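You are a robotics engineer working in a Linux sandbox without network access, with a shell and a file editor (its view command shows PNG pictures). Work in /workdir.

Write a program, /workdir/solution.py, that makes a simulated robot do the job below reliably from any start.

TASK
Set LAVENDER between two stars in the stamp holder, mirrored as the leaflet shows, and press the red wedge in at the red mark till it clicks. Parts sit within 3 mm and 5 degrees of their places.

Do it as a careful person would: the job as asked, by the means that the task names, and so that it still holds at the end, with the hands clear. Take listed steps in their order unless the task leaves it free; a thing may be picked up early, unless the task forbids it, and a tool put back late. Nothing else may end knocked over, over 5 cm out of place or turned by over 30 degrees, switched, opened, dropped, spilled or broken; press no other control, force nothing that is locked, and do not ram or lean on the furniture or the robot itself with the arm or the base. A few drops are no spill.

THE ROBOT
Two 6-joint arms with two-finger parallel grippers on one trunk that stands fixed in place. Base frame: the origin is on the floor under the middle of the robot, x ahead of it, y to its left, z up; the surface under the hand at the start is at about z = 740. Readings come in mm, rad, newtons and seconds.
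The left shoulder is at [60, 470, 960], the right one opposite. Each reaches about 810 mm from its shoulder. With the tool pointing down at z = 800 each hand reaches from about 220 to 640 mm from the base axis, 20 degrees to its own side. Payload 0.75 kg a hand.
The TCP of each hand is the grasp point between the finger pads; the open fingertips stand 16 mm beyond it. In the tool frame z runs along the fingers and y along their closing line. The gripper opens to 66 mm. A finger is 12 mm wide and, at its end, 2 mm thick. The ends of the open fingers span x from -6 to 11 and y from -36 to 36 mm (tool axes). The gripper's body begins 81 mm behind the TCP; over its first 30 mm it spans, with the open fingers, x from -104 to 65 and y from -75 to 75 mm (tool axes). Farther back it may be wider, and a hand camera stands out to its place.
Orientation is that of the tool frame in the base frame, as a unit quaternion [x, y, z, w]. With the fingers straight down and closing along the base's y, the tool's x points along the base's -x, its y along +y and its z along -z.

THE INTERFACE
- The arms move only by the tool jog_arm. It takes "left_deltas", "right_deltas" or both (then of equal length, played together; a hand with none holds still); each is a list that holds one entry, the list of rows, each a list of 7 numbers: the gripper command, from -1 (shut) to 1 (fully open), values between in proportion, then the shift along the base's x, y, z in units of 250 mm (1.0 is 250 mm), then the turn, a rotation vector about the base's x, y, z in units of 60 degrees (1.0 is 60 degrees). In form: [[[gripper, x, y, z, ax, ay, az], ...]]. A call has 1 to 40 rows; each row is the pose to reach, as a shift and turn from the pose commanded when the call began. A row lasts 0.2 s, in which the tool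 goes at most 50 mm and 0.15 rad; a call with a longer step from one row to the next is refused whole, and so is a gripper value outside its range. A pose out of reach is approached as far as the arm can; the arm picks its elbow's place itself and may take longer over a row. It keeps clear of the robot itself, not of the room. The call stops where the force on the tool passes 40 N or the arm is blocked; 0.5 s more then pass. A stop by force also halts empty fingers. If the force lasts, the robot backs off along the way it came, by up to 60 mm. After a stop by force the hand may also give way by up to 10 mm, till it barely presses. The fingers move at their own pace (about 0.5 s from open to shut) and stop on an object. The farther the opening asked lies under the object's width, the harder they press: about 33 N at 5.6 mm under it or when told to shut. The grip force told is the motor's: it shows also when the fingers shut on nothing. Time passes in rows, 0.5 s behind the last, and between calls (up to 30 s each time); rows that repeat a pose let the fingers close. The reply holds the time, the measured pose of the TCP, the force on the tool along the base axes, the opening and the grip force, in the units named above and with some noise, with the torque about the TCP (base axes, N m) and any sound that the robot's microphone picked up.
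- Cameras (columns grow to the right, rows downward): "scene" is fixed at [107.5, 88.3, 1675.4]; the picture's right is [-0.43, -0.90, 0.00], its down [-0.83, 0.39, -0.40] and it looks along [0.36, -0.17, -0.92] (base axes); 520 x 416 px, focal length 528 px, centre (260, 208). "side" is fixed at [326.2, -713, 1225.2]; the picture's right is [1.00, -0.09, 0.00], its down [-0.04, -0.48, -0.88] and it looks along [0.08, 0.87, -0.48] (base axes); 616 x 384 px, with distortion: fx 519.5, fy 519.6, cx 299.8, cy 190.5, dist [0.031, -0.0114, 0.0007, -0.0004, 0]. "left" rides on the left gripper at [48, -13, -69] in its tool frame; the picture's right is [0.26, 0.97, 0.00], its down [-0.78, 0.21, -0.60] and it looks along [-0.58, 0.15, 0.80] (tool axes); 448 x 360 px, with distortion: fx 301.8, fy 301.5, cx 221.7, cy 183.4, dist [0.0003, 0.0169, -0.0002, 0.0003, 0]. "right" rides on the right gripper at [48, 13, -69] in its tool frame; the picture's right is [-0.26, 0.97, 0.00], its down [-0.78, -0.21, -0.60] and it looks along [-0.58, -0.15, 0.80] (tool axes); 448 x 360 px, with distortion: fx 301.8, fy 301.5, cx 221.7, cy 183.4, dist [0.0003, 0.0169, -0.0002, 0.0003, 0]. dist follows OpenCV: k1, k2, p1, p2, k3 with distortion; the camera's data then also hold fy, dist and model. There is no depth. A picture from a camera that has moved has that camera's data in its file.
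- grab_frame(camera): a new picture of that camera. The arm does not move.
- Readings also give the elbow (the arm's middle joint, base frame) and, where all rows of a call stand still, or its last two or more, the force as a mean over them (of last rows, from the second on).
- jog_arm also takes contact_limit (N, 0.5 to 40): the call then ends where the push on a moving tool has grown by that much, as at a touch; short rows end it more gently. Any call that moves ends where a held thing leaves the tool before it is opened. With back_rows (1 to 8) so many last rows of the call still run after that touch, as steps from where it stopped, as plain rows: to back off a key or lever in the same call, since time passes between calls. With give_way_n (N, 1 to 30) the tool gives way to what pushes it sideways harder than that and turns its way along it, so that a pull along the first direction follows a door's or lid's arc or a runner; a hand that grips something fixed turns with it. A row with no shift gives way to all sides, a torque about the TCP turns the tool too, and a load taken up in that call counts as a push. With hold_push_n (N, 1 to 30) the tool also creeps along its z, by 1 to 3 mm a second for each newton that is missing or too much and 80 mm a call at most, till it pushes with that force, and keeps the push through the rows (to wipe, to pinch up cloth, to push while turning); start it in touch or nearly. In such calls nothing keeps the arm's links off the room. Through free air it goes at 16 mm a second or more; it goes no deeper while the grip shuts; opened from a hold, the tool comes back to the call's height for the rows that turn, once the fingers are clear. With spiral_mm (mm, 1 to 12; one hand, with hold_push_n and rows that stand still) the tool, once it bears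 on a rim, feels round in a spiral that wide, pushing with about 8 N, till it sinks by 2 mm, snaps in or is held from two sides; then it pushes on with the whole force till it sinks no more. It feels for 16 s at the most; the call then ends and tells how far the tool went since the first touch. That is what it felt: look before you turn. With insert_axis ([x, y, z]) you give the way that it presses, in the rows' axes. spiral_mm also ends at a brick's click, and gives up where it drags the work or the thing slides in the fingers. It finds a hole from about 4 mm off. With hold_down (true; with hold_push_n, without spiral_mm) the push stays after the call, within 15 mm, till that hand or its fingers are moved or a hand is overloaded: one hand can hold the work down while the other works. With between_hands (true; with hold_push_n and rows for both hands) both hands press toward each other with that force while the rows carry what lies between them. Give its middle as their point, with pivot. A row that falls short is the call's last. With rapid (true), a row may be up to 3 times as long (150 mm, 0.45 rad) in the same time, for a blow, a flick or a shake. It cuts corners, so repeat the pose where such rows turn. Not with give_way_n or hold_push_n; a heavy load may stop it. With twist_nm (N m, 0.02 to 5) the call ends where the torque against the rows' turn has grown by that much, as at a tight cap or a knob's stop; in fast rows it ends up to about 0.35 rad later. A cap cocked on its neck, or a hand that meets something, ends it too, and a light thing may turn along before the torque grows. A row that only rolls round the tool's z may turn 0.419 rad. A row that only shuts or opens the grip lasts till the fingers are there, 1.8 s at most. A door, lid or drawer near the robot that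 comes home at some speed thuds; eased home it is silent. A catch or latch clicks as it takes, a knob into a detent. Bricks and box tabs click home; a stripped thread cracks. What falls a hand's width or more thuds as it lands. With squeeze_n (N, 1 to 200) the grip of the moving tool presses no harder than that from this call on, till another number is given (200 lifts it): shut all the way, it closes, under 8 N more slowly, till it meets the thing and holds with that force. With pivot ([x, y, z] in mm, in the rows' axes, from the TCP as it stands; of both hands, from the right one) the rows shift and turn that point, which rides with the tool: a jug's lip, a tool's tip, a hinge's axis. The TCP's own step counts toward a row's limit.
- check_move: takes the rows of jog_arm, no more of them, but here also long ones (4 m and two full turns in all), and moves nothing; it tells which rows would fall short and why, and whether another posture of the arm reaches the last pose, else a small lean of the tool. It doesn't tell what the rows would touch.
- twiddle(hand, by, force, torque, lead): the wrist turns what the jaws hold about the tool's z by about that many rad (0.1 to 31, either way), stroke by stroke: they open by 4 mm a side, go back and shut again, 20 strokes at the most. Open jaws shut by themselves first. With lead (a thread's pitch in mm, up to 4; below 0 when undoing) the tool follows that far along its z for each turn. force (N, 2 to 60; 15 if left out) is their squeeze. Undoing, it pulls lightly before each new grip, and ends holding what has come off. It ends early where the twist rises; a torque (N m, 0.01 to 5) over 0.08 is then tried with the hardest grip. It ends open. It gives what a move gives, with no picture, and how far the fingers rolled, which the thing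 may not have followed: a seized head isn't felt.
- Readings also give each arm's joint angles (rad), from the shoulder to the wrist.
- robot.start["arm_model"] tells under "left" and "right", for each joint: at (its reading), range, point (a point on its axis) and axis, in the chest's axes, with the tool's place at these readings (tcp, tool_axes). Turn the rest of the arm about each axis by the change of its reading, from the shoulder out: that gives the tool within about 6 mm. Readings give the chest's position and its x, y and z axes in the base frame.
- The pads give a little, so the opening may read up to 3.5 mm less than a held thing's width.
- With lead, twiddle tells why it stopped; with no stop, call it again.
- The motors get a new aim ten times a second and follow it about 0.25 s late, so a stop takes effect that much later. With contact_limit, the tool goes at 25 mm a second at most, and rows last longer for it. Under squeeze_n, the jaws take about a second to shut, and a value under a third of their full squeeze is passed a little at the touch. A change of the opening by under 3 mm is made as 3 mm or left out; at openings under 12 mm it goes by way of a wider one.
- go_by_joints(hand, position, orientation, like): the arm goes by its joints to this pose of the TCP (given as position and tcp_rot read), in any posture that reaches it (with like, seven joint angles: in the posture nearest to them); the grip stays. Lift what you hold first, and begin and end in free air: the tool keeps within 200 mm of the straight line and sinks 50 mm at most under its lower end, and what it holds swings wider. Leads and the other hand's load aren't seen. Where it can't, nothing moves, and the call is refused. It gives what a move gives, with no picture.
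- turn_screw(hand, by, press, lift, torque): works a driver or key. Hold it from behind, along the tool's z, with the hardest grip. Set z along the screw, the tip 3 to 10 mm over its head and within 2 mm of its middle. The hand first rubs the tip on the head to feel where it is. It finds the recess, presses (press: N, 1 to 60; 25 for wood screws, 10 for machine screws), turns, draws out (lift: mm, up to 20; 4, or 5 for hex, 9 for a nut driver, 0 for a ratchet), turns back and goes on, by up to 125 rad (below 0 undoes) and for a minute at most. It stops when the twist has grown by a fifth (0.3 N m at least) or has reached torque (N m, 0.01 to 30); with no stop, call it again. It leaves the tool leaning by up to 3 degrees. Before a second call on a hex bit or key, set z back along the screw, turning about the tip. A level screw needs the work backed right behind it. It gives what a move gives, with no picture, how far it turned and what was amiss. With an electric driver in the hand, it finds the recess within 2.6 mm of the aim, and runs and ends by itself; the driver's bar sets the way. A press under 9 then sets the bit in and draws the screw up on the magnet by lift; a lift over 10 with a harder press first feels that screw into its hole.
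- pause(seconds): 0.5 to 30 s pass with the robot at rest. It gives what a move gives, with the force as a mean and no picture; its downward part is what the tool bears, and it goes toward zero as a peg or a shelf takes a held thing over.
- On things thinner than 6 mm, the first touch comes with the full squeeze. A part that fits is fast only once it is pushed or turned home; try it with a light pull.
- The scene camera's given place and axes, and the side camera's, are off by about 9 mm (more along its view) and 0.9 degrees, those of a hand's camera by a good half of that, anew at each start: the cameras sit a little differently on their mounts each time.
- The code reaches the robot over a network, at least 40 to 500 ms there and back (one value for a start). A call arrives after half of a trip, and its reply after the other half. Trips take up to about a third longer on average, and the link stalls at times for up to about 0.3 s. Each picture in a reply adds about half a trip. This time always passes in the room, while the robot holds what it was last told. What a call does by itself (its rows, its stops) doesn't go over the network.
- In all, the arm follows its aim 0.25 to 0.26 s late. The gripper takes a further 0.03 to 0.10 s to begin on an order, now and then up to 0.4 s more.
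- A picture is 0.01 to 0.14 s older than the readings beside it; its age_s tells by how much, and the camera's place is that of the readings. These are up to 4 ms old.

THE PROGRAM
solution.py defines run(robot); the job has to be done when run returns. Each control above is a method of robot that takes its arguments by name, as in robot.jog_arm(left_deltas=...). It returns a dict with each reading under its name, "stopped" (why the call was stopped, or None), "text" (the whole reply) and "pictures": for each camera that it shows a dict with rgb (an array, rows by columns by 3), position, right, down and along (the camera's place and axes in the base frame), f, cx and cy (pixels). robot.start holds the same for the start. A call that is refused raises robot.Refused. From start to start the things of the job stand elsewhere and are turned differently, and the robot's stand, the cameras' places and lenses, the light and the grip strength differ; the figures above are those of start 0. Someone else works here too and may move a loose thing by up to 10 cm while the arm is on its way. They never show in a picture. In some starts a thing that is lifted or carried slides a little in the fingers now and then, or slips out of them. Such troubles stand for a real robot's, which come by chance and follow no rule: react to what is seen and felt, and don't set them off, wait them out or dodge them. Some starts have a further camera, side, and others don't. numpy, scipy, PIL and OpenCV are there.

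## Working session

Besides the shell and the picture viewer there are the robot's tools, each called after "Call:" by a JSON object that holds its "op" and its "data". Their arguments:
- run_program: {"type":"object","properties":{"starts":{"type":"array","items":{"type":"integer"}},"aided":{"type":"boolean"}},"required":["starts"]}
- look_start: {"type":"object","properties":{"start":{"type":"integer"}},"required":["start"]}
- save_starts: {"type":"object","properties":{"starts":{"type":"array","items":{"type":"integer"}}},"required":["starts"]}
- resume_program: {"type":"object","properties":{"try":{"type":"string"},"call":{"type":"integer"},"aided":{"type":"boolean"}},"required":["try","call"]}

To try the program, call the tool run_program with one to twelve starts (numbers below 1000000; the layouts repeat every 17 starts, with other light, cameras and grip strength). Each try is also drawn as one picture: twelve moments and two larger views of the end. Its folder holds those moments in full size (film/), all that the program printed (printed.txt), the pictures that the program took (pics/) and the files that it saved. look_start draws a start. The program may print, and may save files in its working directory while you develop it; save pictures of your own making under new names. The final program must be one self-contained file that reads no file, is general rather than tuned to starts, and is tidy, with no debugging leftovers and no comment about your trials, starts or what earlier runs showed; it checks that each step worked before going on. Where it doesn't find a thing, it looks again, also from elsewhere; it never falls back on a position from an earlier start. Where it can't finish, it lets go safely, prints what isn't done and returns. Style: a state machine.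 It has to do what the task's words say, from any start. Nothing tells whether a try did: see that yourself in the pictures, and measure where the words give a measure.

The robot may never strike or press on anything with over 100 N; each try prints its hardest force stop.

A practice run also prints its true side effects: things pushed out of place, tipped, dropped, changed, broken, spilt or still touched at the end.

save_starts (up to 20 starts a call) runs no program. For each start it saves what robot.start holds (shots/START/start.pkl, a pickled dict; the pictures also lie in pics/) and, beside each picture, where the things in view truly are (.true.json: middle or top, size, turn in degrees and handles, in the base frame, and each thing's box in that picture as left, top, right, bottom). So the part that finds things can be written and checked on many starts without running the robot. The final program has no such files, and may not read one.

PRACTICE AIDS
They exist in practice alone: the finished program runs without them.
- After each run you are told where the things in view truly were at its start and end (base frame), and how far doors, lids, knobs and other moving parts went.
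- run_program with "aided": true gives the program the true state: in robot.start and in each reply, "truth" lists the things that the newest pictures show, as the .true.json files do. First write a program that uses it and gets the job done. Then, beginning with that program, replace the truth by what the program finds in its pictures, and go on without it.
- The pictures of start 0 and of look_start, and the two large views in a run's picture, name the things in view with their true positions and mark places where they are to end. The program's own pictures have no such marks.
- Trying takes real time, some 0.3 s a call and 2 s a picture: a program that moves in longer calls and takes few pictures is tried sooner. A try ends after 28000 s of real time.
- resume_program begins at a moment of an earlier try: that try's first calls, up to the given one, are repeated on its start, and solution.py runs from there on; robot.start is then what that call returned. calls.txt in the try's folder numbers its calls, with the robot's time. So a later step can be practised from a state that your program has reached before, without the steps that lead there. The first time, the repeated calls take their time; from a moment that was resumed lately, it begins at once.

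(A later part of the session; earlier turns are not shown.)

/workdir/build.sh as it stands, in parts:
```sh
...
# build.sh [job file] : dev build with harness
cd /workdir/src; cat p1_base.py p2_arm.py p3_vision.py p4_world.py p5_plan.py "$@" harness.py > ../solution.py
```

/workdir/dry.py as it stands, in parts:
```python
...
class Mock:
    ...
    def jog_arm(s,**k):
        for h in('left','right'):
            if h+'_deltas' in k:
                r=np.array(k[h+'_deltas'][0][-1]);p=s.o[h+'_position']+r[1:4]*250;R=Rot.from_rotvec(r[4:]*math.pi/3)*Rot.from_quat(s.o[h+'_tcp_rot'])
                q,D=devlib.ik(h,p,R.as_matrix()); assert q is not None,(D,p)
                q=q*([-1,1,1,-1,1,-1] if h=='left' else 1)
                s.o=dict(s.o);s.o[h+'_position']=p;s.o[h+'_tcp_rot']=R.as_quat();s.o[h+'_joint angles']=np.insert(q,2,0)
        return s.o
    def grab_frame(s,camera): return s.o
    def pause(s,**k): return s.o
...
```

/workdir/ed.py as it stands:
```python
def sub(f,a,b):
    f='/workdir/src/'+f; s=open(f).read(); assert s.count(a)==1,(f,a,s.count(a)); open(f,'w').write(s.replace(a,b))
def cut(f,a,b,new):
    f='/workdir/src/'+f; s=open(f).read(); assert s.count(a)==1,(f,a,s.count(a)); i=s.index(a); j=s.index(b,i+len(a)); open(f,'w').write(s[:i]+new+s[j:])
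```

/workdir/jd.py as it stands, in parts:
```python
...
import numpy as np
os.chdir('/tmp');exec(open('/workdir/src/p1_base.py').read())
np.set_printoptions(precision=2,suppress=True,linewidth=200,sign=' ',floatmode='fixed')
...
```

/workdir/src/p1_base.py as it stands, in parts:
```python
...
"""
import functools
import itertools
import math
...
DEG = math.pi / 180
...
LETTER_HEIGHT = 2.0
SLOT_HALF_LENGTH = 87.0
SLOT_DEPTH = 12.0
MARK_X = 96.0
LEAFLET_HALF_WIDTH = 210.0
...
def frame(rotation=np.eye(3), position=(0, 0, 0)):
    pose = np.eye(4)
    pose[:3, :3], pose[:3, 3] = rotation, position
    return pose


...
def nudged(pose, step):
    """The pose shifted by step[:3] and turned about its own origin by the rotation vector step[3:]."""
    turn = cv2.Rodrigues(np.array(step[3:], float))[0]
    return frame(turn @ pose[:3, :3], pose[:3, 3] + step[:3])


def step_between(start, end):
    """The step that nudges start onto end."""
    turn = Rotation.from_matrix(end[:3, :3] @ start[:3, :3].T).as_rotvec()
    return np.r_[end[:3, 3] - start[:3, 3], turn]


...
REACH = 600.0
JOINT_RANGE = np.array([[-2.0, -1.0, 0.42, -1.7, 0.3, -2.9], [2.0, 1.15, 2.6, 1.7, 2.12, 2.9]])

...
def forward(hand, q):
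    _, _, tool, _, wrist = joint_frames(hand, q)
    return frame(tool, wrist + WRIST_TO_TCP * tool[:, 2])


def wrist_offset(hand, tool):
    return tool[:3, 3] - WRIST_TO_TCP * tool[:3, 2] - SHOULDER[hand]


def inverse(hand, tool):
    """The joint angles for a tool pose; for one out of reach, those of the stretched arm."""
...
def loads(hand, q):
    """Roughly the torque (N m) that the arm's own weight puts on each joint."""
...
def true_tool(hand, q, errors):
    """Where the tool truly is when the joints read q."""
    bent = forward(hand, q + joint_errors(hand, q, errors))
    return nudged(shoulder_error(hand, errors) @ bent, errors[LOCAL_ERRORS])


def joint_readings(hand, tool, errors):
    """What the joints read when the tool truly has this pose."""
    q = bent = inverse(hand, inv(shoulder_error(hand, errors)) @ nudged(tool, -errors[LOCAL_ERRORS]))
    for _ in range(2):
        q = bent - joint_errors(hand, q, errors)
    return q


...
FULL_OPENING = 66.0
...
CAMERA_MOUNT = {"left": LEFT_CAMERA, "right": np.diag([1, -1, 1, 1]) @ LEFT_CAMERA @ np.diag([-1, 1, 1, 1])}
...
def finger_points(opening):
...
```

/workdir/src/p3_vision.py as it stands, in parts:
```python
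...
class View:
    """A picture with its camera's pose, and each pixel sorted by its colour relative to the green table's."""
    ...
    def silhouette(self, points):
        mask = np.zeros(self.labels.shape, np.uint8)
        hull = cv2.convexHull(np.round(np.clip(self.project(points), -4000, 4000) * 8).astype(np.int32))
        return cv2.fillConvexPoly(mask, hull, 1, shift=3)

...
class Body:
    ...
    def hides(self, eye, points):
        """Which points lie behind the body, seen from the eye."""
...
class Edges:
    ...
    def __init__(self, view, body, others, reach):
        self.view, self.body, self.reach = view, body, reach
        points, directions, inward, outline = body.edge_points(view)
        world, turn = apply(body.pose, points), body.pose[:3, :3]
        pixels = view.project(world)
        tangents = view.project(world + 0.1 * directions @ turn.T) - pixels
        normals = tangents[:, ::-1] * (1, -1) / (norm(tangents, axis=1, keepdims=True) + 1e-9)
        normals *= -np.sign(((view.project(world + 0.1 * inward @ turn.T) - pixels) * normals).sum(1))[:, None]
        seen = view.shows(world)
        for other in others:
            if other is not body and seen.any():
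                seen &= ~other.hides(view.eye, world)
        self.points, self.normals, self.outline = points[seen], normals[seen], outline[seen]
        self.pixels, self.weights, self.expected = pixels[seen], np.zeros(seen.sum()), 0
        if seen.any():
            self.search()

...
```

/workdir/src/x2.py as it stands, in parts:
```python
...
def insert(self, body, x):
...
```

```bash
cd /workdir; python3 replay.py 012_start5 56 59 69 80 99 102 old; python3 jd.py 012_start5 left 43 100
```

```text
43 jog_ 20   86.4 dc [-42.76  33.54 -21.85   0.73  -9.68  67.69] dq [-42.97  33.00 -20.74   0.80 -10.60  67.67] lag [ 0.09 -0.14 -1.38 -0.01  0.32  0.26] fk [ 0.07  0.68 -0.29] tau [-0.02 -0.04]
44 paus  0   87.5 dc [ 0.00  0.00  0.00  0.00  0.00  0.00] dq [ 0.00  0.00  0.00  0.00  0.11  0.00] lag [ 0.09 -0.14 -1.38 -0.01  0.21  0.26] fk [ 0.15  0.40 -0.51] tau [-0.02 -0.04]
46 jog_  4   89.2 dc [-0.58  1.60  1.16 -0.50 -2.90  0.76] dq [-0.23  2.01  0.40 -0.40 -2.58  0.80] lag [-0.26 -0.54 -0.62 -0.10 -0.12  0.22] fk [ 0.13 -0.03  0.25] tau [-0.01 -0.03]
47 jog_  3   90.5 dc [-0.00 -0.00 -0.66  0.00 -0.00 -0.00] dq [ 0.00  0.11 -0.40  0.00  0.00  0.00] lag [-0.26 -0.66 -0.87 -0.10 -0.12  0.22] fk [-0.14 -0.28  0.23] tau [-0.01 -0.03]
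48 paus  0   91.7 dc [ 0.00  0.00  0.00  0.00  0.00  0.00] dq [-0.06  0.00  0.00  0.00  0.00  0.00] lag [-0.21 -0.66 -0.87 -0.10 -0.12  0.22] fk [ 0.25 -0.09  0.23] tau [-0.01 -0.03]
50 jog_  4   93.4 dc [ 0.51  1.52  1.14 -0.02 -2.05  0.28] dq [ 0.00  1.49  0.63 -0.06 -1.83  0.29] lag [ 0.30 -0.63 -0.36 -0.06 -0.33  0.22] fk [ 0.57 -0.38  0.60] tau [-0.01 -0.03]
51 jog_  3   94.7 dc [ 0.00 -1.62  0.00  0.22 -0.00 -0.50] dq [ 0.00  0.00 -0.29  0.06  0.23 -0.06] lag [ 0.30 -2.25 -0.07  0.10 -0.56 -0.23] fk [ 0.19  0.32  0.11] tau [-0.01 -0.03]
52 jog_  3   96.0 dc [ 0.02  0.00  0.11 -0.22 -0.56  0.50] dq [ 0.06 -0.11  0.00 -0.06 -0.80  0.06] lag [ 0.27 -2.13  0.04 -0.06 -0.32  0.22] fk [-0.21 -0.11 -0.60] tau [-0.01 -0.02]
53 jog_  2   97.2 dc [ 0.00  0.00  0.00  0.00  0.00  0.00] dq [ 0.00 -0.17  0.40  0.00 -0.63  0.00] lag [ 0.27 -1.96 -0.37 -0.06  0.31  0.22] fk [-0.21  0.00 -0.29] tau [-0.01 -0.02]
54 jog_  5   98.9 dc [-0.00 -3.58 -1.55  0.00  3.84  0.00] dq [ 0.00 -3.21 -0.92  0.06  4.13  0.00] lag [ 0.27 -2.34 -1.00 -0.12  0.03  0.22] fk [ 0.13  0.09 -0.05] tau [-0.01 -0.02]
55 paus  0  100.0 dc [ 0.00  0.00  0.00  0.00  0.00  0.00] dq [ 0.00  0.00 -0.11  0.00  0.00  0.00] lag [ 0.27 -2.34 -0.88 -0.12  0.03  0.22] fk [-0.08  0.30 -0.11] tau [-0.01 -0.01]
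57 jog_ 20  105.0 dc [ 14.08  -1.97   3.93   1.29   1.90 -86.97] dq [ 14.04  -4.01   3.72   1.15   1.66 -86.86] lag [ 0.31 -0.29 -0.68  0.03  0.26  0.11] fk [ 0.09 -0.62  0.16] tau [-0.03 -0.03]
58 paus  0  106.1 dc [ 0.00  0.00  0.00  0.00  0.00  0.00] dq [ 0.00  0.00  0.00  0.00 -0.06  0.00] lag [ 0.31 -0.29 -0.68  0.03  0.32  0.11] fk [-0.08 -0.42 -0.23] tau [-0.03 -0.03]
60 jog_  4  107.9 dc [ 0.30  0.92  1.40  0.45 -2.75  0.14] dq [ 0.40  0.92  1.38  0.29 -2.92  0.29] lag [ 0.21 -0.29 -0.65  0.19  0.49 -0.04] fk [-0.39 -0.56 -0.50] tau [-0.03 -0.02]
61 paus  0  109.0 dc [ 0.00  0.00  0.00  0.00  0.00  0.00] dq [ 0.00  0.00  0.11  0.00 -0.11  0.00] lag [ 0.21 -0.29 -0.77  0.19  0.60 -0.04] fk [-0.32 -0.45 -0.23] tau [-0.03 -0.02]
63 jog_  4  110.8 dc [-0.65  0.72 -1.02  0.33 -0.16 -0.69] dq [-0.11  1.20 -1.20  0.40  0.74 -0.40] lag [-0.33 -0.77 -0.59  0.12 -0.30 -0.33] fk [ 0.48 -0.28  0.29] tau [-0.04 -0.03]
64 paus  0  112.0 dc [ 0.00  0.00  0.00  0.00  0.00  0.00] dq [-0.11  0.00 -0.11  0.00  0.00 -0.11] lag [-0.22 -0.77 -0.47  0.12 -0.30 -0.21] fk [-0.00  0.47 -0.36] tau [-0.04 -0.03]
66 jog_  4  114.0 dc [-0.13 -1.41  0.50  0.17  0.40  0.53] dq [-0.11  0.00  0.40  0.29  0.06  0.00] lag [-0.23 -2.18 -0.37  0.01  0.04  0.31] fk [ 0.21  0.23  0.30] tau [-0.04 -0.04]
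67 jog_  4  115.4 dc [-0.01  1.57 -0.87  0.01  0.11 -0.53] dq [ 0.00  0.00 -0.40  0.11  0.11 -0.11] lag [-0.25 -0.61 -0.83 -0.10  0.03 -0.10] fk [-0.16  0.06  0.35] tau [-0.04 -0.03]
68 paus  0  116.5 dc [ 0.00  0.00  0.00  0.00  0.00  0.00] dq [ 0.00  0.00  0.00  0.00  0.00  0.00] lag [-0.25 -0.61 -0.83 -0.10  0.03 -0.10] fk [-0.06 -0.04  0.35] tau [-0.04 -0.03]
70 jog_  7  118.9 dc [ 0.57  1.04 -0.46 -0.27 -0.33  0.65] dq [ 0.00  0.80 -0.97 -0.11  0.63  0.11] lag [ 0.32 -0.37 -0.32 -0.26 -0.93  0.44] fk [ 0.26 -0.45  0.49] tau [-0.04 -0.04]
71 paus  0  120.0 dc [ 0.00  0.00  0.00  0.00  0.00  0.00] dq [ 0.00  0.00  0.00 -0.11  0.00  0.00] lag [ 0.32 -0.37 -0.32 -0.14 -0.93  0.44] fk [ 0.36 -0.32  0.31] tau [-0.04 -0.04]
73 jog_  5  122.0 dc [ 0.15  0.90  0.40 -0.27 -0.73  0.44] dq [ 0.11  1.09  0.06 -0.29 -1.32  0.69] lag [ 0.35 -0.56  0.02 -0.12 -0.35  0.19] fk [-0.05  0.05 -0.34] tau [-0.03 -0.04]
74 jog_  7  124.2 dc [ 0.51 -2.38  1.23  0.34 -0.19  0.33] dq [ 0.52 -0.80  1.60  0.11 -0.80  0.34] lag [ 0.35 -2.13 -0.36  0.10  0.26  0.18] fk [ 0.13  0.06 -0.11] tau [-0.03 -0.04]
75 paus  0  125.3 dc [ 0.00  0.00  0.00  0.00  0.00  0.00] dq [ 0.00  0.00  0.00  0.00  0.00  0.00] lag [ 0.35 -2.13 -0.36  0.10  0.26  0.18] fk [ 0.03  0.06 -0.01] tau [-0.03 -0.04]
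77 jog_  2  127.7 dc [ 0.00  0.00  0.00  0.00  0.00  0.00] dq [ 0.00 -0.11  0.11  0.00 -0.40  0.00] lag [ 0.35 -2.02 -0.47  0.10  0.66  0.18] fk [ 0.08  0.03 -0.39] tau [-0.03 -0.03]
78 jog_  5  129.4 dc [-0.02 -3.17 -2.30 -0.24  4.74  0.11] dq [ 0.00 -2.98 -2.06 -0.11  5.67  0.29] lag [ 0.33 -2.21 -0.71 -0.03 -0.27  0.00] fk [ 0.46  0.12  0.42] tau [-0.03 -0.04]
79 paus  0  130.5 dc [ 0.00  0.00  0.00  0.00  0.00  0.00] dq [ 0.00 -0.11 -0.11  0.00  0.00  0.00] lag [ 0.33 -2.10 -0.60 -0.03 -0.27  0.00] fk [ 0.05  0.42 -0.72] tau [-0.03 -0.04]
81 jog_ 22  138.7 dc [   6.91   -7.68   15.23   -1.15   -7.20 -122.42] dq [   7.10   -7.79   15.01   -1.32   -7.56 -121.93] lag [ 0.14 -1.99 -0.37  0.14  0.10 -0.50] fk [-0.04 -0.29  0.75] tau [-0.02 -0.03]
82 jog_  3  139.9 dc [-0.14  3.27  2.00  0.13 -4.30 -2.93] dq [ 0.00  1.72  1.89  0.34 -4.30 -3.21] lag [-0.01 -0.44 -0.26 -0.07  0.09 -0.22] fk [-0.40 -0.62 -0.46] tau [-0.02 -0.02]
83 paus  0  141.0 dc [ 0.00  0.00  0.00  0.00  0.00  0.00] dq [ 0.00  0.11  0.06  0.00  0.00  0.00] lag [-0.01 -0.55 -0.32 -0.07  0.09 -0.22] fk [-0.02 -0.77  0.61] tau [-0.02 -0.03]
85 jog_  4  142.8 dc [ 0.76  2.44 -0.52 -0.27 -1.80  0.59] dq [ 0.52  2.06 -0.17 -0.34 -2.12  0.23] lag [ 0.24 -0.17 -0.67  0.00  0.41  0.14] fk [-0.54 -0.30 -0.12] tau [-0.01 -0.02]
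86 jog_  3  144.1 dc [-0.59  0.00 -0.00  0.23  0.08 -0.39] dq [ 0.00  0.40 -0.11  0.34  0.69 -0.23] lag [-0.35 -0.57 -0.56 -0.12 -0.20 -0.02] fk [-0.49 -0.50 -0.21] tau [-0.02 -0.04]
87 jog_  3  145.3 dc [ 0.59 -1.64 -0.03 -0.37 -0.34  0.46] dq [ 0.06 -0.17  0.00 -0.40 -0.69  0.40] lag [ 0.19 -2.04 -0.59 -0.08  0.15  0.03] fk [-0.47 -0.10 -0.01] tau [-0.01 -0.03]
88 paus  0  146.4 dc [ 0.00  0.00  0.00  0.00  0.00  0.00] dq [ 0.00  0.00  0.00  0.00  0.00  0.00] lag [ 0.19 -2.04 -0.59 -0.08  0.15  0.03] fk [-0.37 -0.10  0.29] tau [-0.01 -0.03]
90 jog_  4  148.2 dc [-0.61  3.48  0.52  0.21 -1.67 -0.45] dq [-0.06  2.01  0.40  0.17 -1.60 -0.29] lag [-0.37 -0.57 -0.46 -0.05  0.09 -0.13] fk [ 0.04  0.16  0.03] tau [-0.02 -0.04]
91 jog_  3  149.4 dc [ 0.00 -1.56 -0.45 -0.13  0.04 -0.00] dq [-0.11  0.00  0.00 -0.11  0.11 -0.11] lag [-0.26 -2.13 -0.91 -0.06  0.01 -0.02] fk [ 0.32  0.26  0.02] tau [-0.01 -0.04]
92 jog_  3  150.6 dc [-0.02 -0.03 -0.21  0.18  0.02  0.31] dq [ 0.00  0.00 -0.52  0.00  0.29  0.00] lag [-0.28 -2.16 -0.61  0.12 -0.25  0.29] fk [-0.21  0.29 -0.15] tau [-0.01 -0.03]
93 jog_  2  151.9 dc [ 0.00  0.00  0.00  0.00  0.00  0.00] dq [ 0.00  0.00  0.00  0.00  0.11  0.00] lag [-0.28 -2.16 -0.61  0.12 -0.36  0.29] fk [ 0.45  0.13  0.53] tau [-0.01 -0.04]
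94 jog_  4  153.3 dc [ 0.00 -3.72 -1.15 -0.03  4.88 -0.02] dq [ 0.00 -3.84 -0.74  0.00  4.41  0.23] lag [-0.28 -2.04 -1.02  0.09  0.10  0.04] fk [ 0.08  0.21 -0.60] tau [-0.02 -0.03]
95 paus  0  154.4 dc [ 0.00  0.00  0.00  0.00  0.00  0.00] dq [ 0.00  0.00  0.00  0.00  0.00  0.00] lag [-0.28 -2.04 -1.02  0.09  0.10  0.04] fk [ 0.28  0.01 -0.20] tau [-0.02 -0.03]
97 jog_ 12  157.8 dc [ -7.61   8.80 -17.53  -1.15   9.89 -56.03] dq [ -7.79   7.33 -18.62  -1.09  10.37 -55.81] lag [-0.10 -0.58  0.08  0.03 -0.38 -0.19] fk [-0.37 -0.11  0.27] tau [-0.00 -0.02]
98 paus  0  159.0 dc [ 0.00  0.00  0.00  0.00  0.00  0.00] dq [ 0.00  0.00  0.11  0.00  0.00  0.00] lag [-0.10 -0.58 -0.04  0.03 -0.38 -0.19] fk [ 0.01 -0.29  0.44] tau [-0.00 -0.02]
100 jog_  4  160.8 dc [-0.73  0.86  1.49  0.37 -2.46  0.60] dq [-0.63  0.40  2.29  0.52 -3.09  0.11] lag [-0.19 -0.12 -0.84 -0.12  0.25  0.30] fk [ 0.42  0.18 -0.25] tau [-0.01 -0.02]
```

View /workdir/v/a.png

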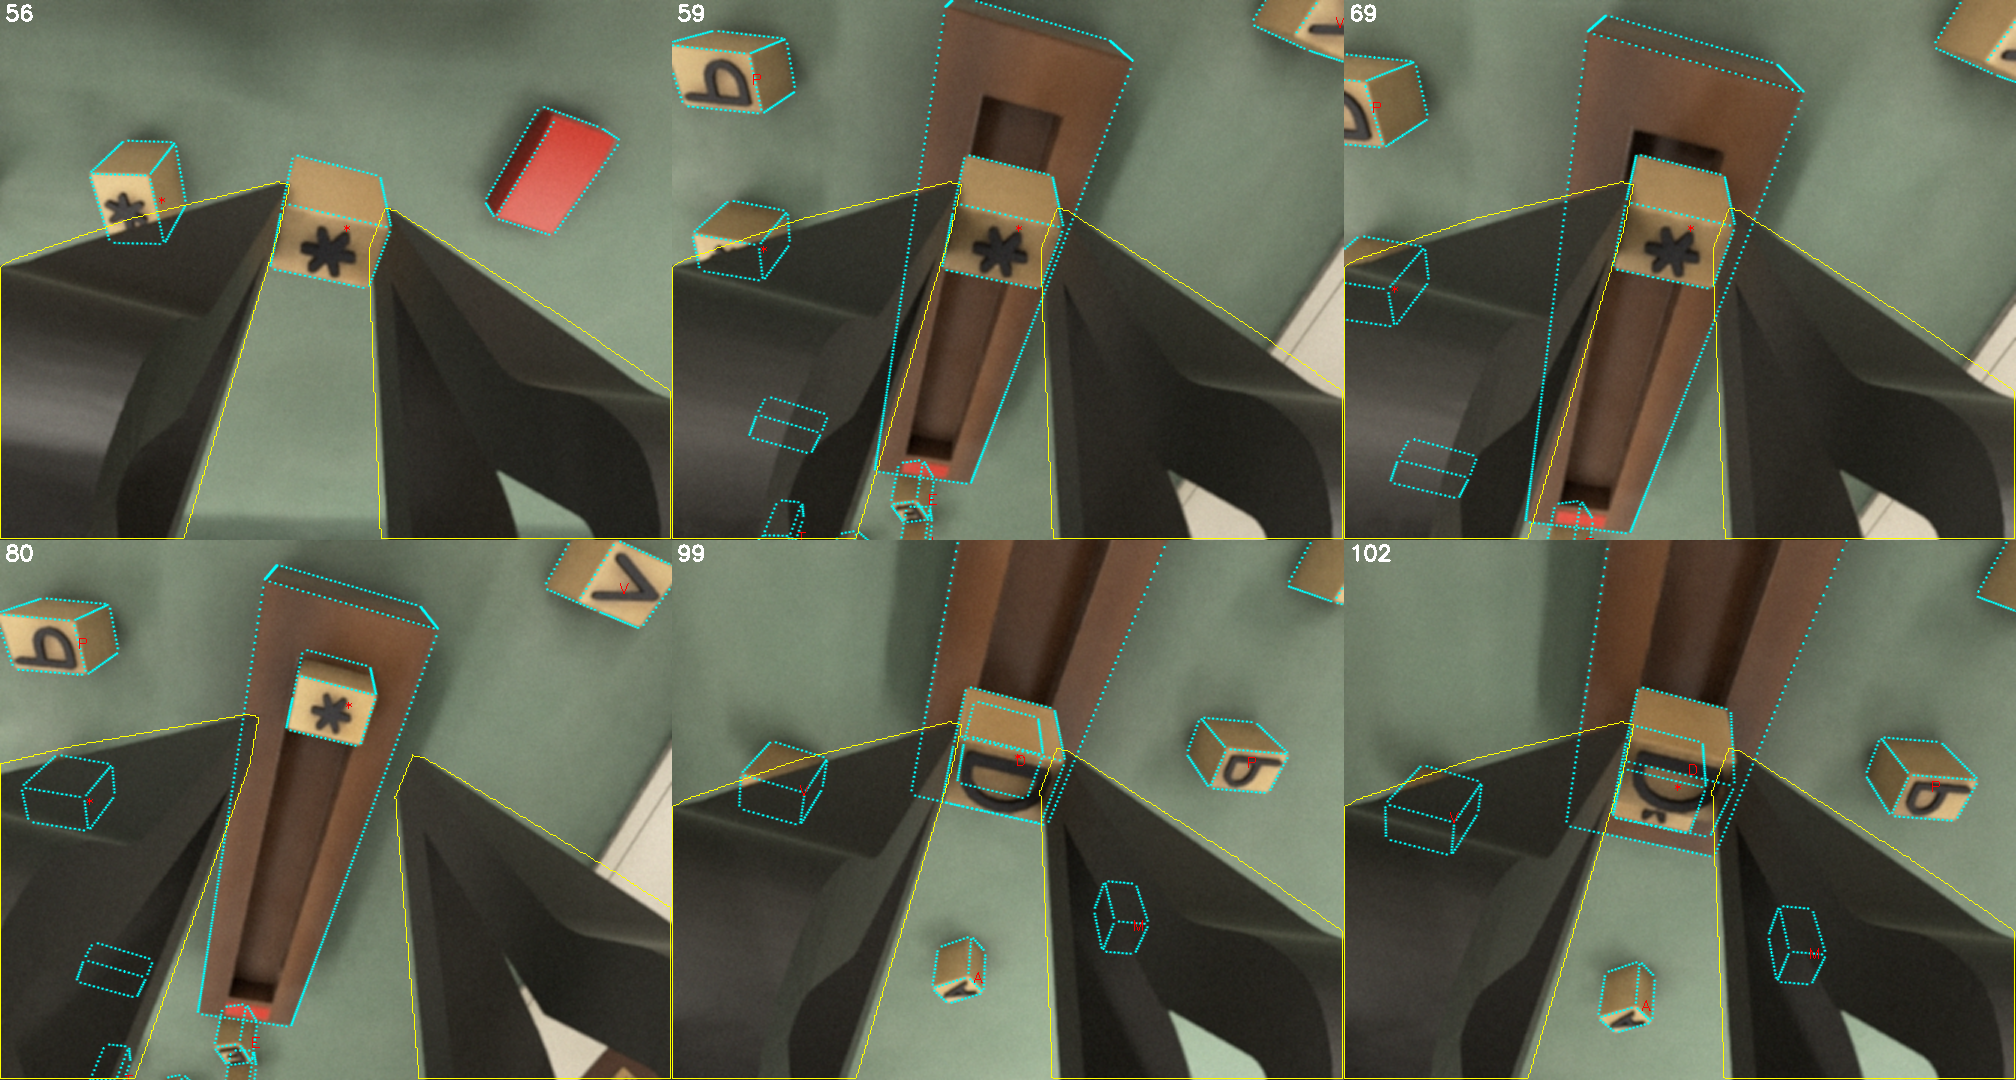

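```bash
cd /workdir; python3 -c "
import pickle
s=pickle.load(open('shots/0/start.pkl','rb'))
for h in ('left','right'):
    m=s['arm_model'][h]
    print(h,[ (j['at'],j['range']) for j in (m['joints'] if isinstance(m,dict) else m)])
print(s['text'][:1500])
print(s.keys())
"; cat runs/012_start5/calls.txt | sed -n 100,115p | cut -c1-250; python3 - <<'E'
import pickle
log=pickle.load(open('/workdir/runs/012_start5/log.pkl','rb'))
print(log[111][2]['text']); print({k:v for k,v in log[111][2].items() if k!='text'})
E
```

```text
100 160.8 s jog_arm
101 161.9 s pause
102 162.1 s grab_frame
103 165.5 s jog_arm
104 166.7 s pause
105 166.8 s grab_frame
106 169.9 s jog_arm
107 171.3 s jog_arm
108 172.4 s pause
109 172.6 s grab_frame
110 177.8 s jog_arm
111 181.4 s jog_arm
112 182.5 s pause
113 182.7 s grab_frame
114 186.4 s jog_arm
115 189.9 s jog_arm
clock: 181.4
left_position: [524.3, 195.9, 799.3]
left_tcp_rot: [-0.666, 0.692, 0.2, 0.194]
left_wrist_force: [0.2, -0.1, 1.9]
left_ft_torque: [-0.04, 0.03, -0.03]
left_width: 20.8
left_gripper_force: 31.9
left_joint angles: [0.688, 1.229, 0.0, 0.464, -0.44, 1.805, 2.196]
left_elbow: [294.0, 277.9, 1005.0]
left hand out of reach, approached as far as the arm can: row 14 (row 14: joint 2 at its end (1 is at the shoulder); short by 3.0 mm and 0.017 rad)
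right_position: [229.5, -668.7, 1046.5]
right_tcp_rot: [0.423, 0.906, -0.002, 0.005]
right_wrist_force: [0.5, -0.3, -0.7]
right_ft_torque: [0.03, 0.01, 0.02]
right_width: 66.0
right_gripper_force: 0.1
right_joint angles: [-0.864, -0.328, 0.0, 1.955, 0.0, 1.504, 0.007]
right_elbow: [34.1, -439.1, 1262.9]
left joints allow a turn about the tool's z of: [5.236, -0.698]
chest position: [-0.0, 0.0, 960.0]
chest axes: [[1.0, 0.0, 0.0], [0.0, 1.0, 0.0], [0.0, 0.0, 1.0]]
{'stopped': None, 'clock': 181.4, 'left_position': [524.3, 195.9, 799.3], 'left_tcp_rot': [-0.666, 0.692, 0.2, 0.194], 'left_wrist_force': [0.2, -0.1, 1.9], 'left_ft_torque': [-0.04, 0.03, -0.03], 'left_width': 20.8, 'left_gripper_force': 31.9, 'left_joint angles': [0.688, 1.229, 0.0, 0.464, -0.44, 1.805, 2.196], 'left_elbow': [294.0, 277.9, 1005.0], 'left hand out of reach, approached as far as the arm can': 'row 14 (row 14: joint 2 at its end (1 is at the shoulder); short by 3.0 mm and 0.017 rad)', 'right_position': [229.5, -668.7, 1046.5], 'right_tcp_rot': [0.423, 0.906, -0.002, 0.005], 'right_wrist_force': [0.5, -0.3, -0.7], 'right_ft_torque': [0.03, 0.01, 0.02], 'right_width': 66.0, 'right_gripper_force': 0.1, 'right_joint angles': [-0.864, -0.328, 0.0, 1.955, 0.0, 1.504, 0.007], 'right_elbow': [34.1, -439.1, 1262.9], "left joints allow a turn about the tool's z of": [5.236, -0.698], 'chest position': [-0.0, 0.0, 960.0], 'chest axes': [[1.0, 0.0, 0.0], [0.0, 1.0, 0.0], [0.0, 0.0, 1.0]], 'pictures': {}}Traceback (most recent call last):
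  File "<string>", line 6, in <module>
    print(h,[ (j['at'],j['range']) for j in (m['joints'] if isinstance(m,dict) else m)])
                                             ~^^^^^^^^^^
KeyError: 'joints'
```

```bash
cd /workdir; python3 -c "
import pickle
s=pickle.load(open('shots/0/start.pkl','rb'))
print(s['arm_model']['left'])
"; python3 jd.py 012_start5 left 105 115
```

```text
{'at': [0.92729, 0.39514, 0.0, 1.15646, 0.00122, 1.61321, 0.92153], 'range': [[-3.05433, 3.05433], [-1.81514, 1.22173], [0.0, 0.0], [0.03491, 3.10669], [-3.05433, 3.05433], [-1.8326, 2.19911], [-3.05433, 3.05433]], 'point': [[60.0, 470.0, -48.1], [60.0, 470.0, 0.0], [60.0, 470.0, 0.0], [162.3, 333.7, 254.0], [282.2, 173.7, 257.8], [342.2, 93.7, 259.7], [340.7, 95.6, 155.0]], 'axis': [[0.0, 0.0, -1.0], [0.8, 0.6, 0.0], [0.0, 0.0, 0.0], [0.8, 0.6, 0.0], [-0.5999, 0.7998, -0.0192], [0.8, 0.6, -0.0013], [0.015, -0.0178, 0.9997]], 'slides': [False, False, False, False, False, False, False], 'tcp': [339.3, 97.3, 60.0], 'tool_axes': [[-0.9999, 0.0048, 0.0142], [0.0051, 0.9998, 0.0177], [-0.0142, 0.0178, -0.9997]]}
106 jog_ 11  169.9 dc [ -2.18   7.38 -12.02   6.53  10.43  -1.72] dq [ -2.52   7.51 -12.49   6.30  10.71  -1.78] lag [-0.06 -0.25 -1.17  0.60  0.33 -0.26] fk [ 0.07 -0.07 -0.08] tau [-0.21 -0.18]
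107 jog_  4  171.3 dc [ 0.73  0.15 -0.09  0.11  0.17 -0.01] dq [ 0.00  0.23 -0.29  0.06  0.17 -0.11] lag [ 0.67 -0.32 -0.97  0.65  0.33 -0.16] fk [ 0.19 -0.23  0.27] tau [-0.22 -0.18]
108 paus  0  172.4 dc [ 0.00  0.00  0.00  0.00  0.00  0.00] dq [ 0.00  0.00 -0.11  0.00  0.00  0.00] lag [ 0.67 -0.32 -0.86  0.65  0.33 -0.16] fk [-0.18  0.05 -0.34] tau [-0.22 -0.18]
110 jog_ 22  177.8 dc [ -2.22   7.89 -12.93   6.10   9.76   1.12] dq [-1.60  6.36 -9.68  6.19  7.91  0.52] lag [ 0.05  1.20 -4.11  0.56  2.18  0.45] fk [ 0.31 -0.08  0.20] tau [-0.29 -0.23]
111 jog_ 16  181.4 dc [-1.57  4.84 -7.66  4.19  6.24  0.43] dq [-1.20 -0.17  1.78  3.04  1.32 -1.83] lag [ -0.32   6.22 -13.55   1.71   7.11   2.71] fk [ 0.05  0.37  0.25] tau [-0.33 -0.26]
112 paus  0  182.5 dc [ 0.00  0.00  0.00  0.00  0.00  0.00] dq [ 0.00  0.00  0.11  0.00  0.00  0.00] lag [ -0.32   6.22 -13.66   1.71   7.11   2.71] fk [ 0.37  0.11  0.61] tau [-0.33 -0.26]
114 jog_ 13  186.4 dc [-0.23  2.41  1.37  0.14  1.87  0.89] dq [-0.46 -1.83  4.30  1.20 -0.92 -0.46] lag [ -0.10  10.47 -16.59   0.65   9.89   4.06] fk [-0.22 -0.38  0.04] tau [-0.34 -0.28]
115 jog_ 14  189.9 dc [ 1.11 -4.85  4.90 -1.29 -4.62 -1.91] dq [ 0.40 -1.38  2.29 -1.43 -1.78 -0.23] lag [  0.61   6.99 -13.99   0.79   7.04   2.39] fk [ 0.46  0.12  0.49] tau [-0.32 -0.27]
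```

```bash
cd /workdir; cp -r src src_old012; cat > src/p2_arm.py <<'E'
# ---------------------------------------------------------------- moving an arm


class Setback(Exception):
    """A step didn't go as planned."""


class Arm:
    """Brings the true tool to a pose, against the arm's errors, its sag and its joints' friction."""

    SAG = np.array([0.0, -0.145, -0.132, -0.8, -0.5, 0.0]) * DEG
    FRICTION = np.array([0.26, 0.28, 0.12, 0.11, 0.08, 0.22]) * DEG
    FRICTION_PER_LOAD = np.array([0.0, 0.052, 0.036, 0.0, 0.0, 0.0]) * DEG
    STILL = 0.02 * DEG

    def __init__(self, robot, hand, errors):
        self.robot, self.hand, self.errors = robot, hand, errors
        self.mount, self.mount_known = CAMERA_MOUNT[hand], False
        self.opening = FULL_OPENING
        self.lag_bias = np.zeros((2, 6))
        self.note(robot.start)
        self.guess_command()

    def note(self, reply):
        self.reply = reply
        turn = Rotation.from_quat(reply[self.hand + "_tcp_rot"]).as_matrix()
        self.joints = inverse(self.hand, frame(turn, reply[self.hand + "_position"]))
        self.width = reply[self.hand + "_width"]

    def guess_command(self):
        self.command, self.command_known = self.joints + self.lags(self.joints).mean(0), False

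    def anchor_command(self):
        """Jogs are relative, so after a stop the commanded pose is set anew. The arm must be in free air."""
        pose = forward(self.hand, self.command)
        self.note(self.robot.go_by_joints(hand=self.hand, position=pose[:3, 3].tolist(),
                                          orientation=Rotation.from_matrix(pose[:3, :3]).as_quat().tolist()))
        self.command_known = True

    def tool(self):
        return true_tool(self.hand, self.joints, self.errors)

    def joints_for(self, tool):
        return joint_readings(self.hand, tool, self.errors)

    def reaches(self, tool):
        """The joint angles for this pose, or None where the arm can't take it."""
        if norm(wrist_offset(self.hand, tool) - self.errors[10:13]) > REACH:
            return None
        q = self.joints_for(tool)
        return q if (JOINT_RANGE[0] < q).all() and (q < JOINT_RANGE[1]).all() else None

    def lags(self, q):
        """How far the command leads each joint that has come to q falling (row 0) or rising (row 1)."""
        load = loads(self.hand, q)
        band = self.FRICTION + self.FRICTION_PER_LOAD * abs(load)
        return self.SAG * load + np.array([-band, band]) + self.lag_bias

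    def commands_for(self, path):
        """The commands that lead the joints through these angles; a joint with nothing to do keeps its own."""
        at, commands = self.joints, [self.command]
        for q in path:
            falling, rising = q + self.lags(q)
            up, down = q > at + self.STILL, q < at - self.STILL
            commands.append(np.select([up, down], [rising, falling], np.clip(commands[-1], falling, rising)))
            at = np.where(up | down, q, at)
        return np.clip(commands, *COMMAND_RANGE)

    def learn_lags(self, before):
        """Corrects the lags from where the joints have come to rest after a slow move in free air."""
        miss = np.clip(self.command - self.joints - self.lags(self.joints), -0.4 * DEG, 0.4 * DEG)
        falling = np.where(self.joints < before - 0.003, miss[0], np.minimum(miss[0], 0))
        rising = np.where(self.joints > before + 0.003, miss[1], np.maximum(miss[1], 0))
        self.lag_bias += np.array([[0.3, 0.1], [0.1, 0.3]]) @ [falling, rising]

    def send(self, commands, **options):
        """Runs through these joint commands, a row each."""
        grip = self.opening / (FULL_OPENING / 2) - 1
        for first in range(0, len(commands), 22):
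            part, start = commands[first:first + 22], forward(self.hand, self.command)
            steps = [step_between(start, forward(self.hand, q)) for q in part]
            rows = [[grip, *map(float, step[:3] / 250), *map(float, step[3:] / (60 * DEG))] for step in steps]
            self.note(self.robot.jog_arm(**{self.hand + "_deltas": [rows]}, **options))
            self.command = part[-1]
            if self.reply["stopped"] or "out of reach" in self.reply["text"]:
                self.guess_command()
                raise Setback(f"the {self.hand} arm was stopped: {self.reply['stopped'] or 'out of reach'}")

    def follow(self, path, pace=0.9):
        """Moves through a list of joint angles; pace is a share of the top speed."""
        def durations(points):
            poses = [forward(self.hand, q) for q in points]
            steps = np.array([step_between(a, b) for a, b in zip(poses, poses[1:])])
            return np.maximum(norm(steps[:, :3], axis=1) / 42, norm(steps[:, 3:], axis=1) / 0.125) + 1e-9

        dense = np.vstack([np.linspace(a, b, 13)[1:] for a, b in zip([self.joints, *path], path)])
        commands = self.commands_for(dense)
        time = np.cumsum([0, *np.maximum(durations([self.joints, *dense]) / pace, durations(commands))])
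        rows = math.ceil(time[-1])
        moments = np.cumsum([0.5] + [1.0] * (rows - 1) + [0.5, 0.0]) * time[-1] / rows
        self.send(np.column_stack([np.interp(moments, time, angles) for angles in commands.T]))

    def move(self, *tools, pace=0.3):
        """Moves the true tool through poses nearby, in straight lines."""
        path = []
        for start, end in zip([self.tool(), *tools], tools):
            step = step_between(start, end)
            legs = math.ceil(norm(step[:3]) / 20 + 1e-6)
            path += [self.joints_for(nudged(start, step * (leg + 1) / legs)) for leg in range(legs)]
        self.follow(path, pace)

    def approach(self, tool, tolerance=math.inf):
        """Moves to a pose in free air, and once more if the readings put the tool further off than the tolerance."""
        for _ in range(2):
            before = self.joints
            self.move(tool, pace=0.15)
            self.learn_lags(before)
            if norm(step_between(self.tool(), tool)[:3]) < tolerance:
                break

    def set_opening(self, opening):
        self.opening = opening
        self.send([self.command] * 2)

    def picture(self):
        """A picture of the hand's camera, taken at rest, with the fingers masked."""
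        self.note(self.robot.pause(seconds=0.5))
        view = View(self.robot.grab_frame(camera=self.hand)["pictures"][self.hand])
        view.pose = self.mount
        points = finger_points(self.width)
        for side in (1, -1):
            view.covered |= view.silhouette(points[points[:, 1] * side >= 0])
        view.pose = self.tool() @ self.mount
        return view


E
python3 - <<'E'
import sys; sys.path.insert(0,'/workdir')
from ed import *
sub('p1_base.py','''JOINT_RANGE = np.array([[-2.0, -1.0, 0.42, -1.7, 0.3, -2.9], [2.0, 1.15, 2.6, 1.7, 2.12, 2.9]])''',
'''JOINT_RANGE = np.array([[-2.0, -1.0, 0.46, -1.7, 0.3, -2.9], [2.0, 1.16, 2.6, 1.7, 2.1, 2.9]])
COMMAND_RANGE = np.array([[-2.5, -1.5, 0.33, -3.0, 0.1, -3.03], [2.5, 1.21, 3.0, 3.0, 2.18, 3.03]])''')
sub('p1_base.py','import functools\n','import enum\nimport functools\n')
sub('p1_base.py','SLOT_HALF_LENGTH = 87.0\n','SLOT_HALF_LENGTH = 87.0\nSLOT_HALF_WIDTH = 11.65\n')
# edges: leave out outline points that have a like thing behind them
sub('p3_vision.py','''        for other in others:
            if other is not body and seen.any():
                seen &= ~other.hides(view.eye, world)
''','''        far = view.eye + 3 * (world - 1.5 * inward @ turn.T - view.eye)
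        for other in others:
            if other is not body and seen.any():
                seen &= ~other.hides(view.eye, world) | body.stands_in(other, points)
                if other.material == body.material:
                    seen &= ~(outline & other.hides(view.eye, far))
''')
E
grep -n "stands_in" src/*.py
```

```text
src/p3_vision.py:241:                seen &= ~other.hides(view.eye, world) | body.stands_in(other, points)
```

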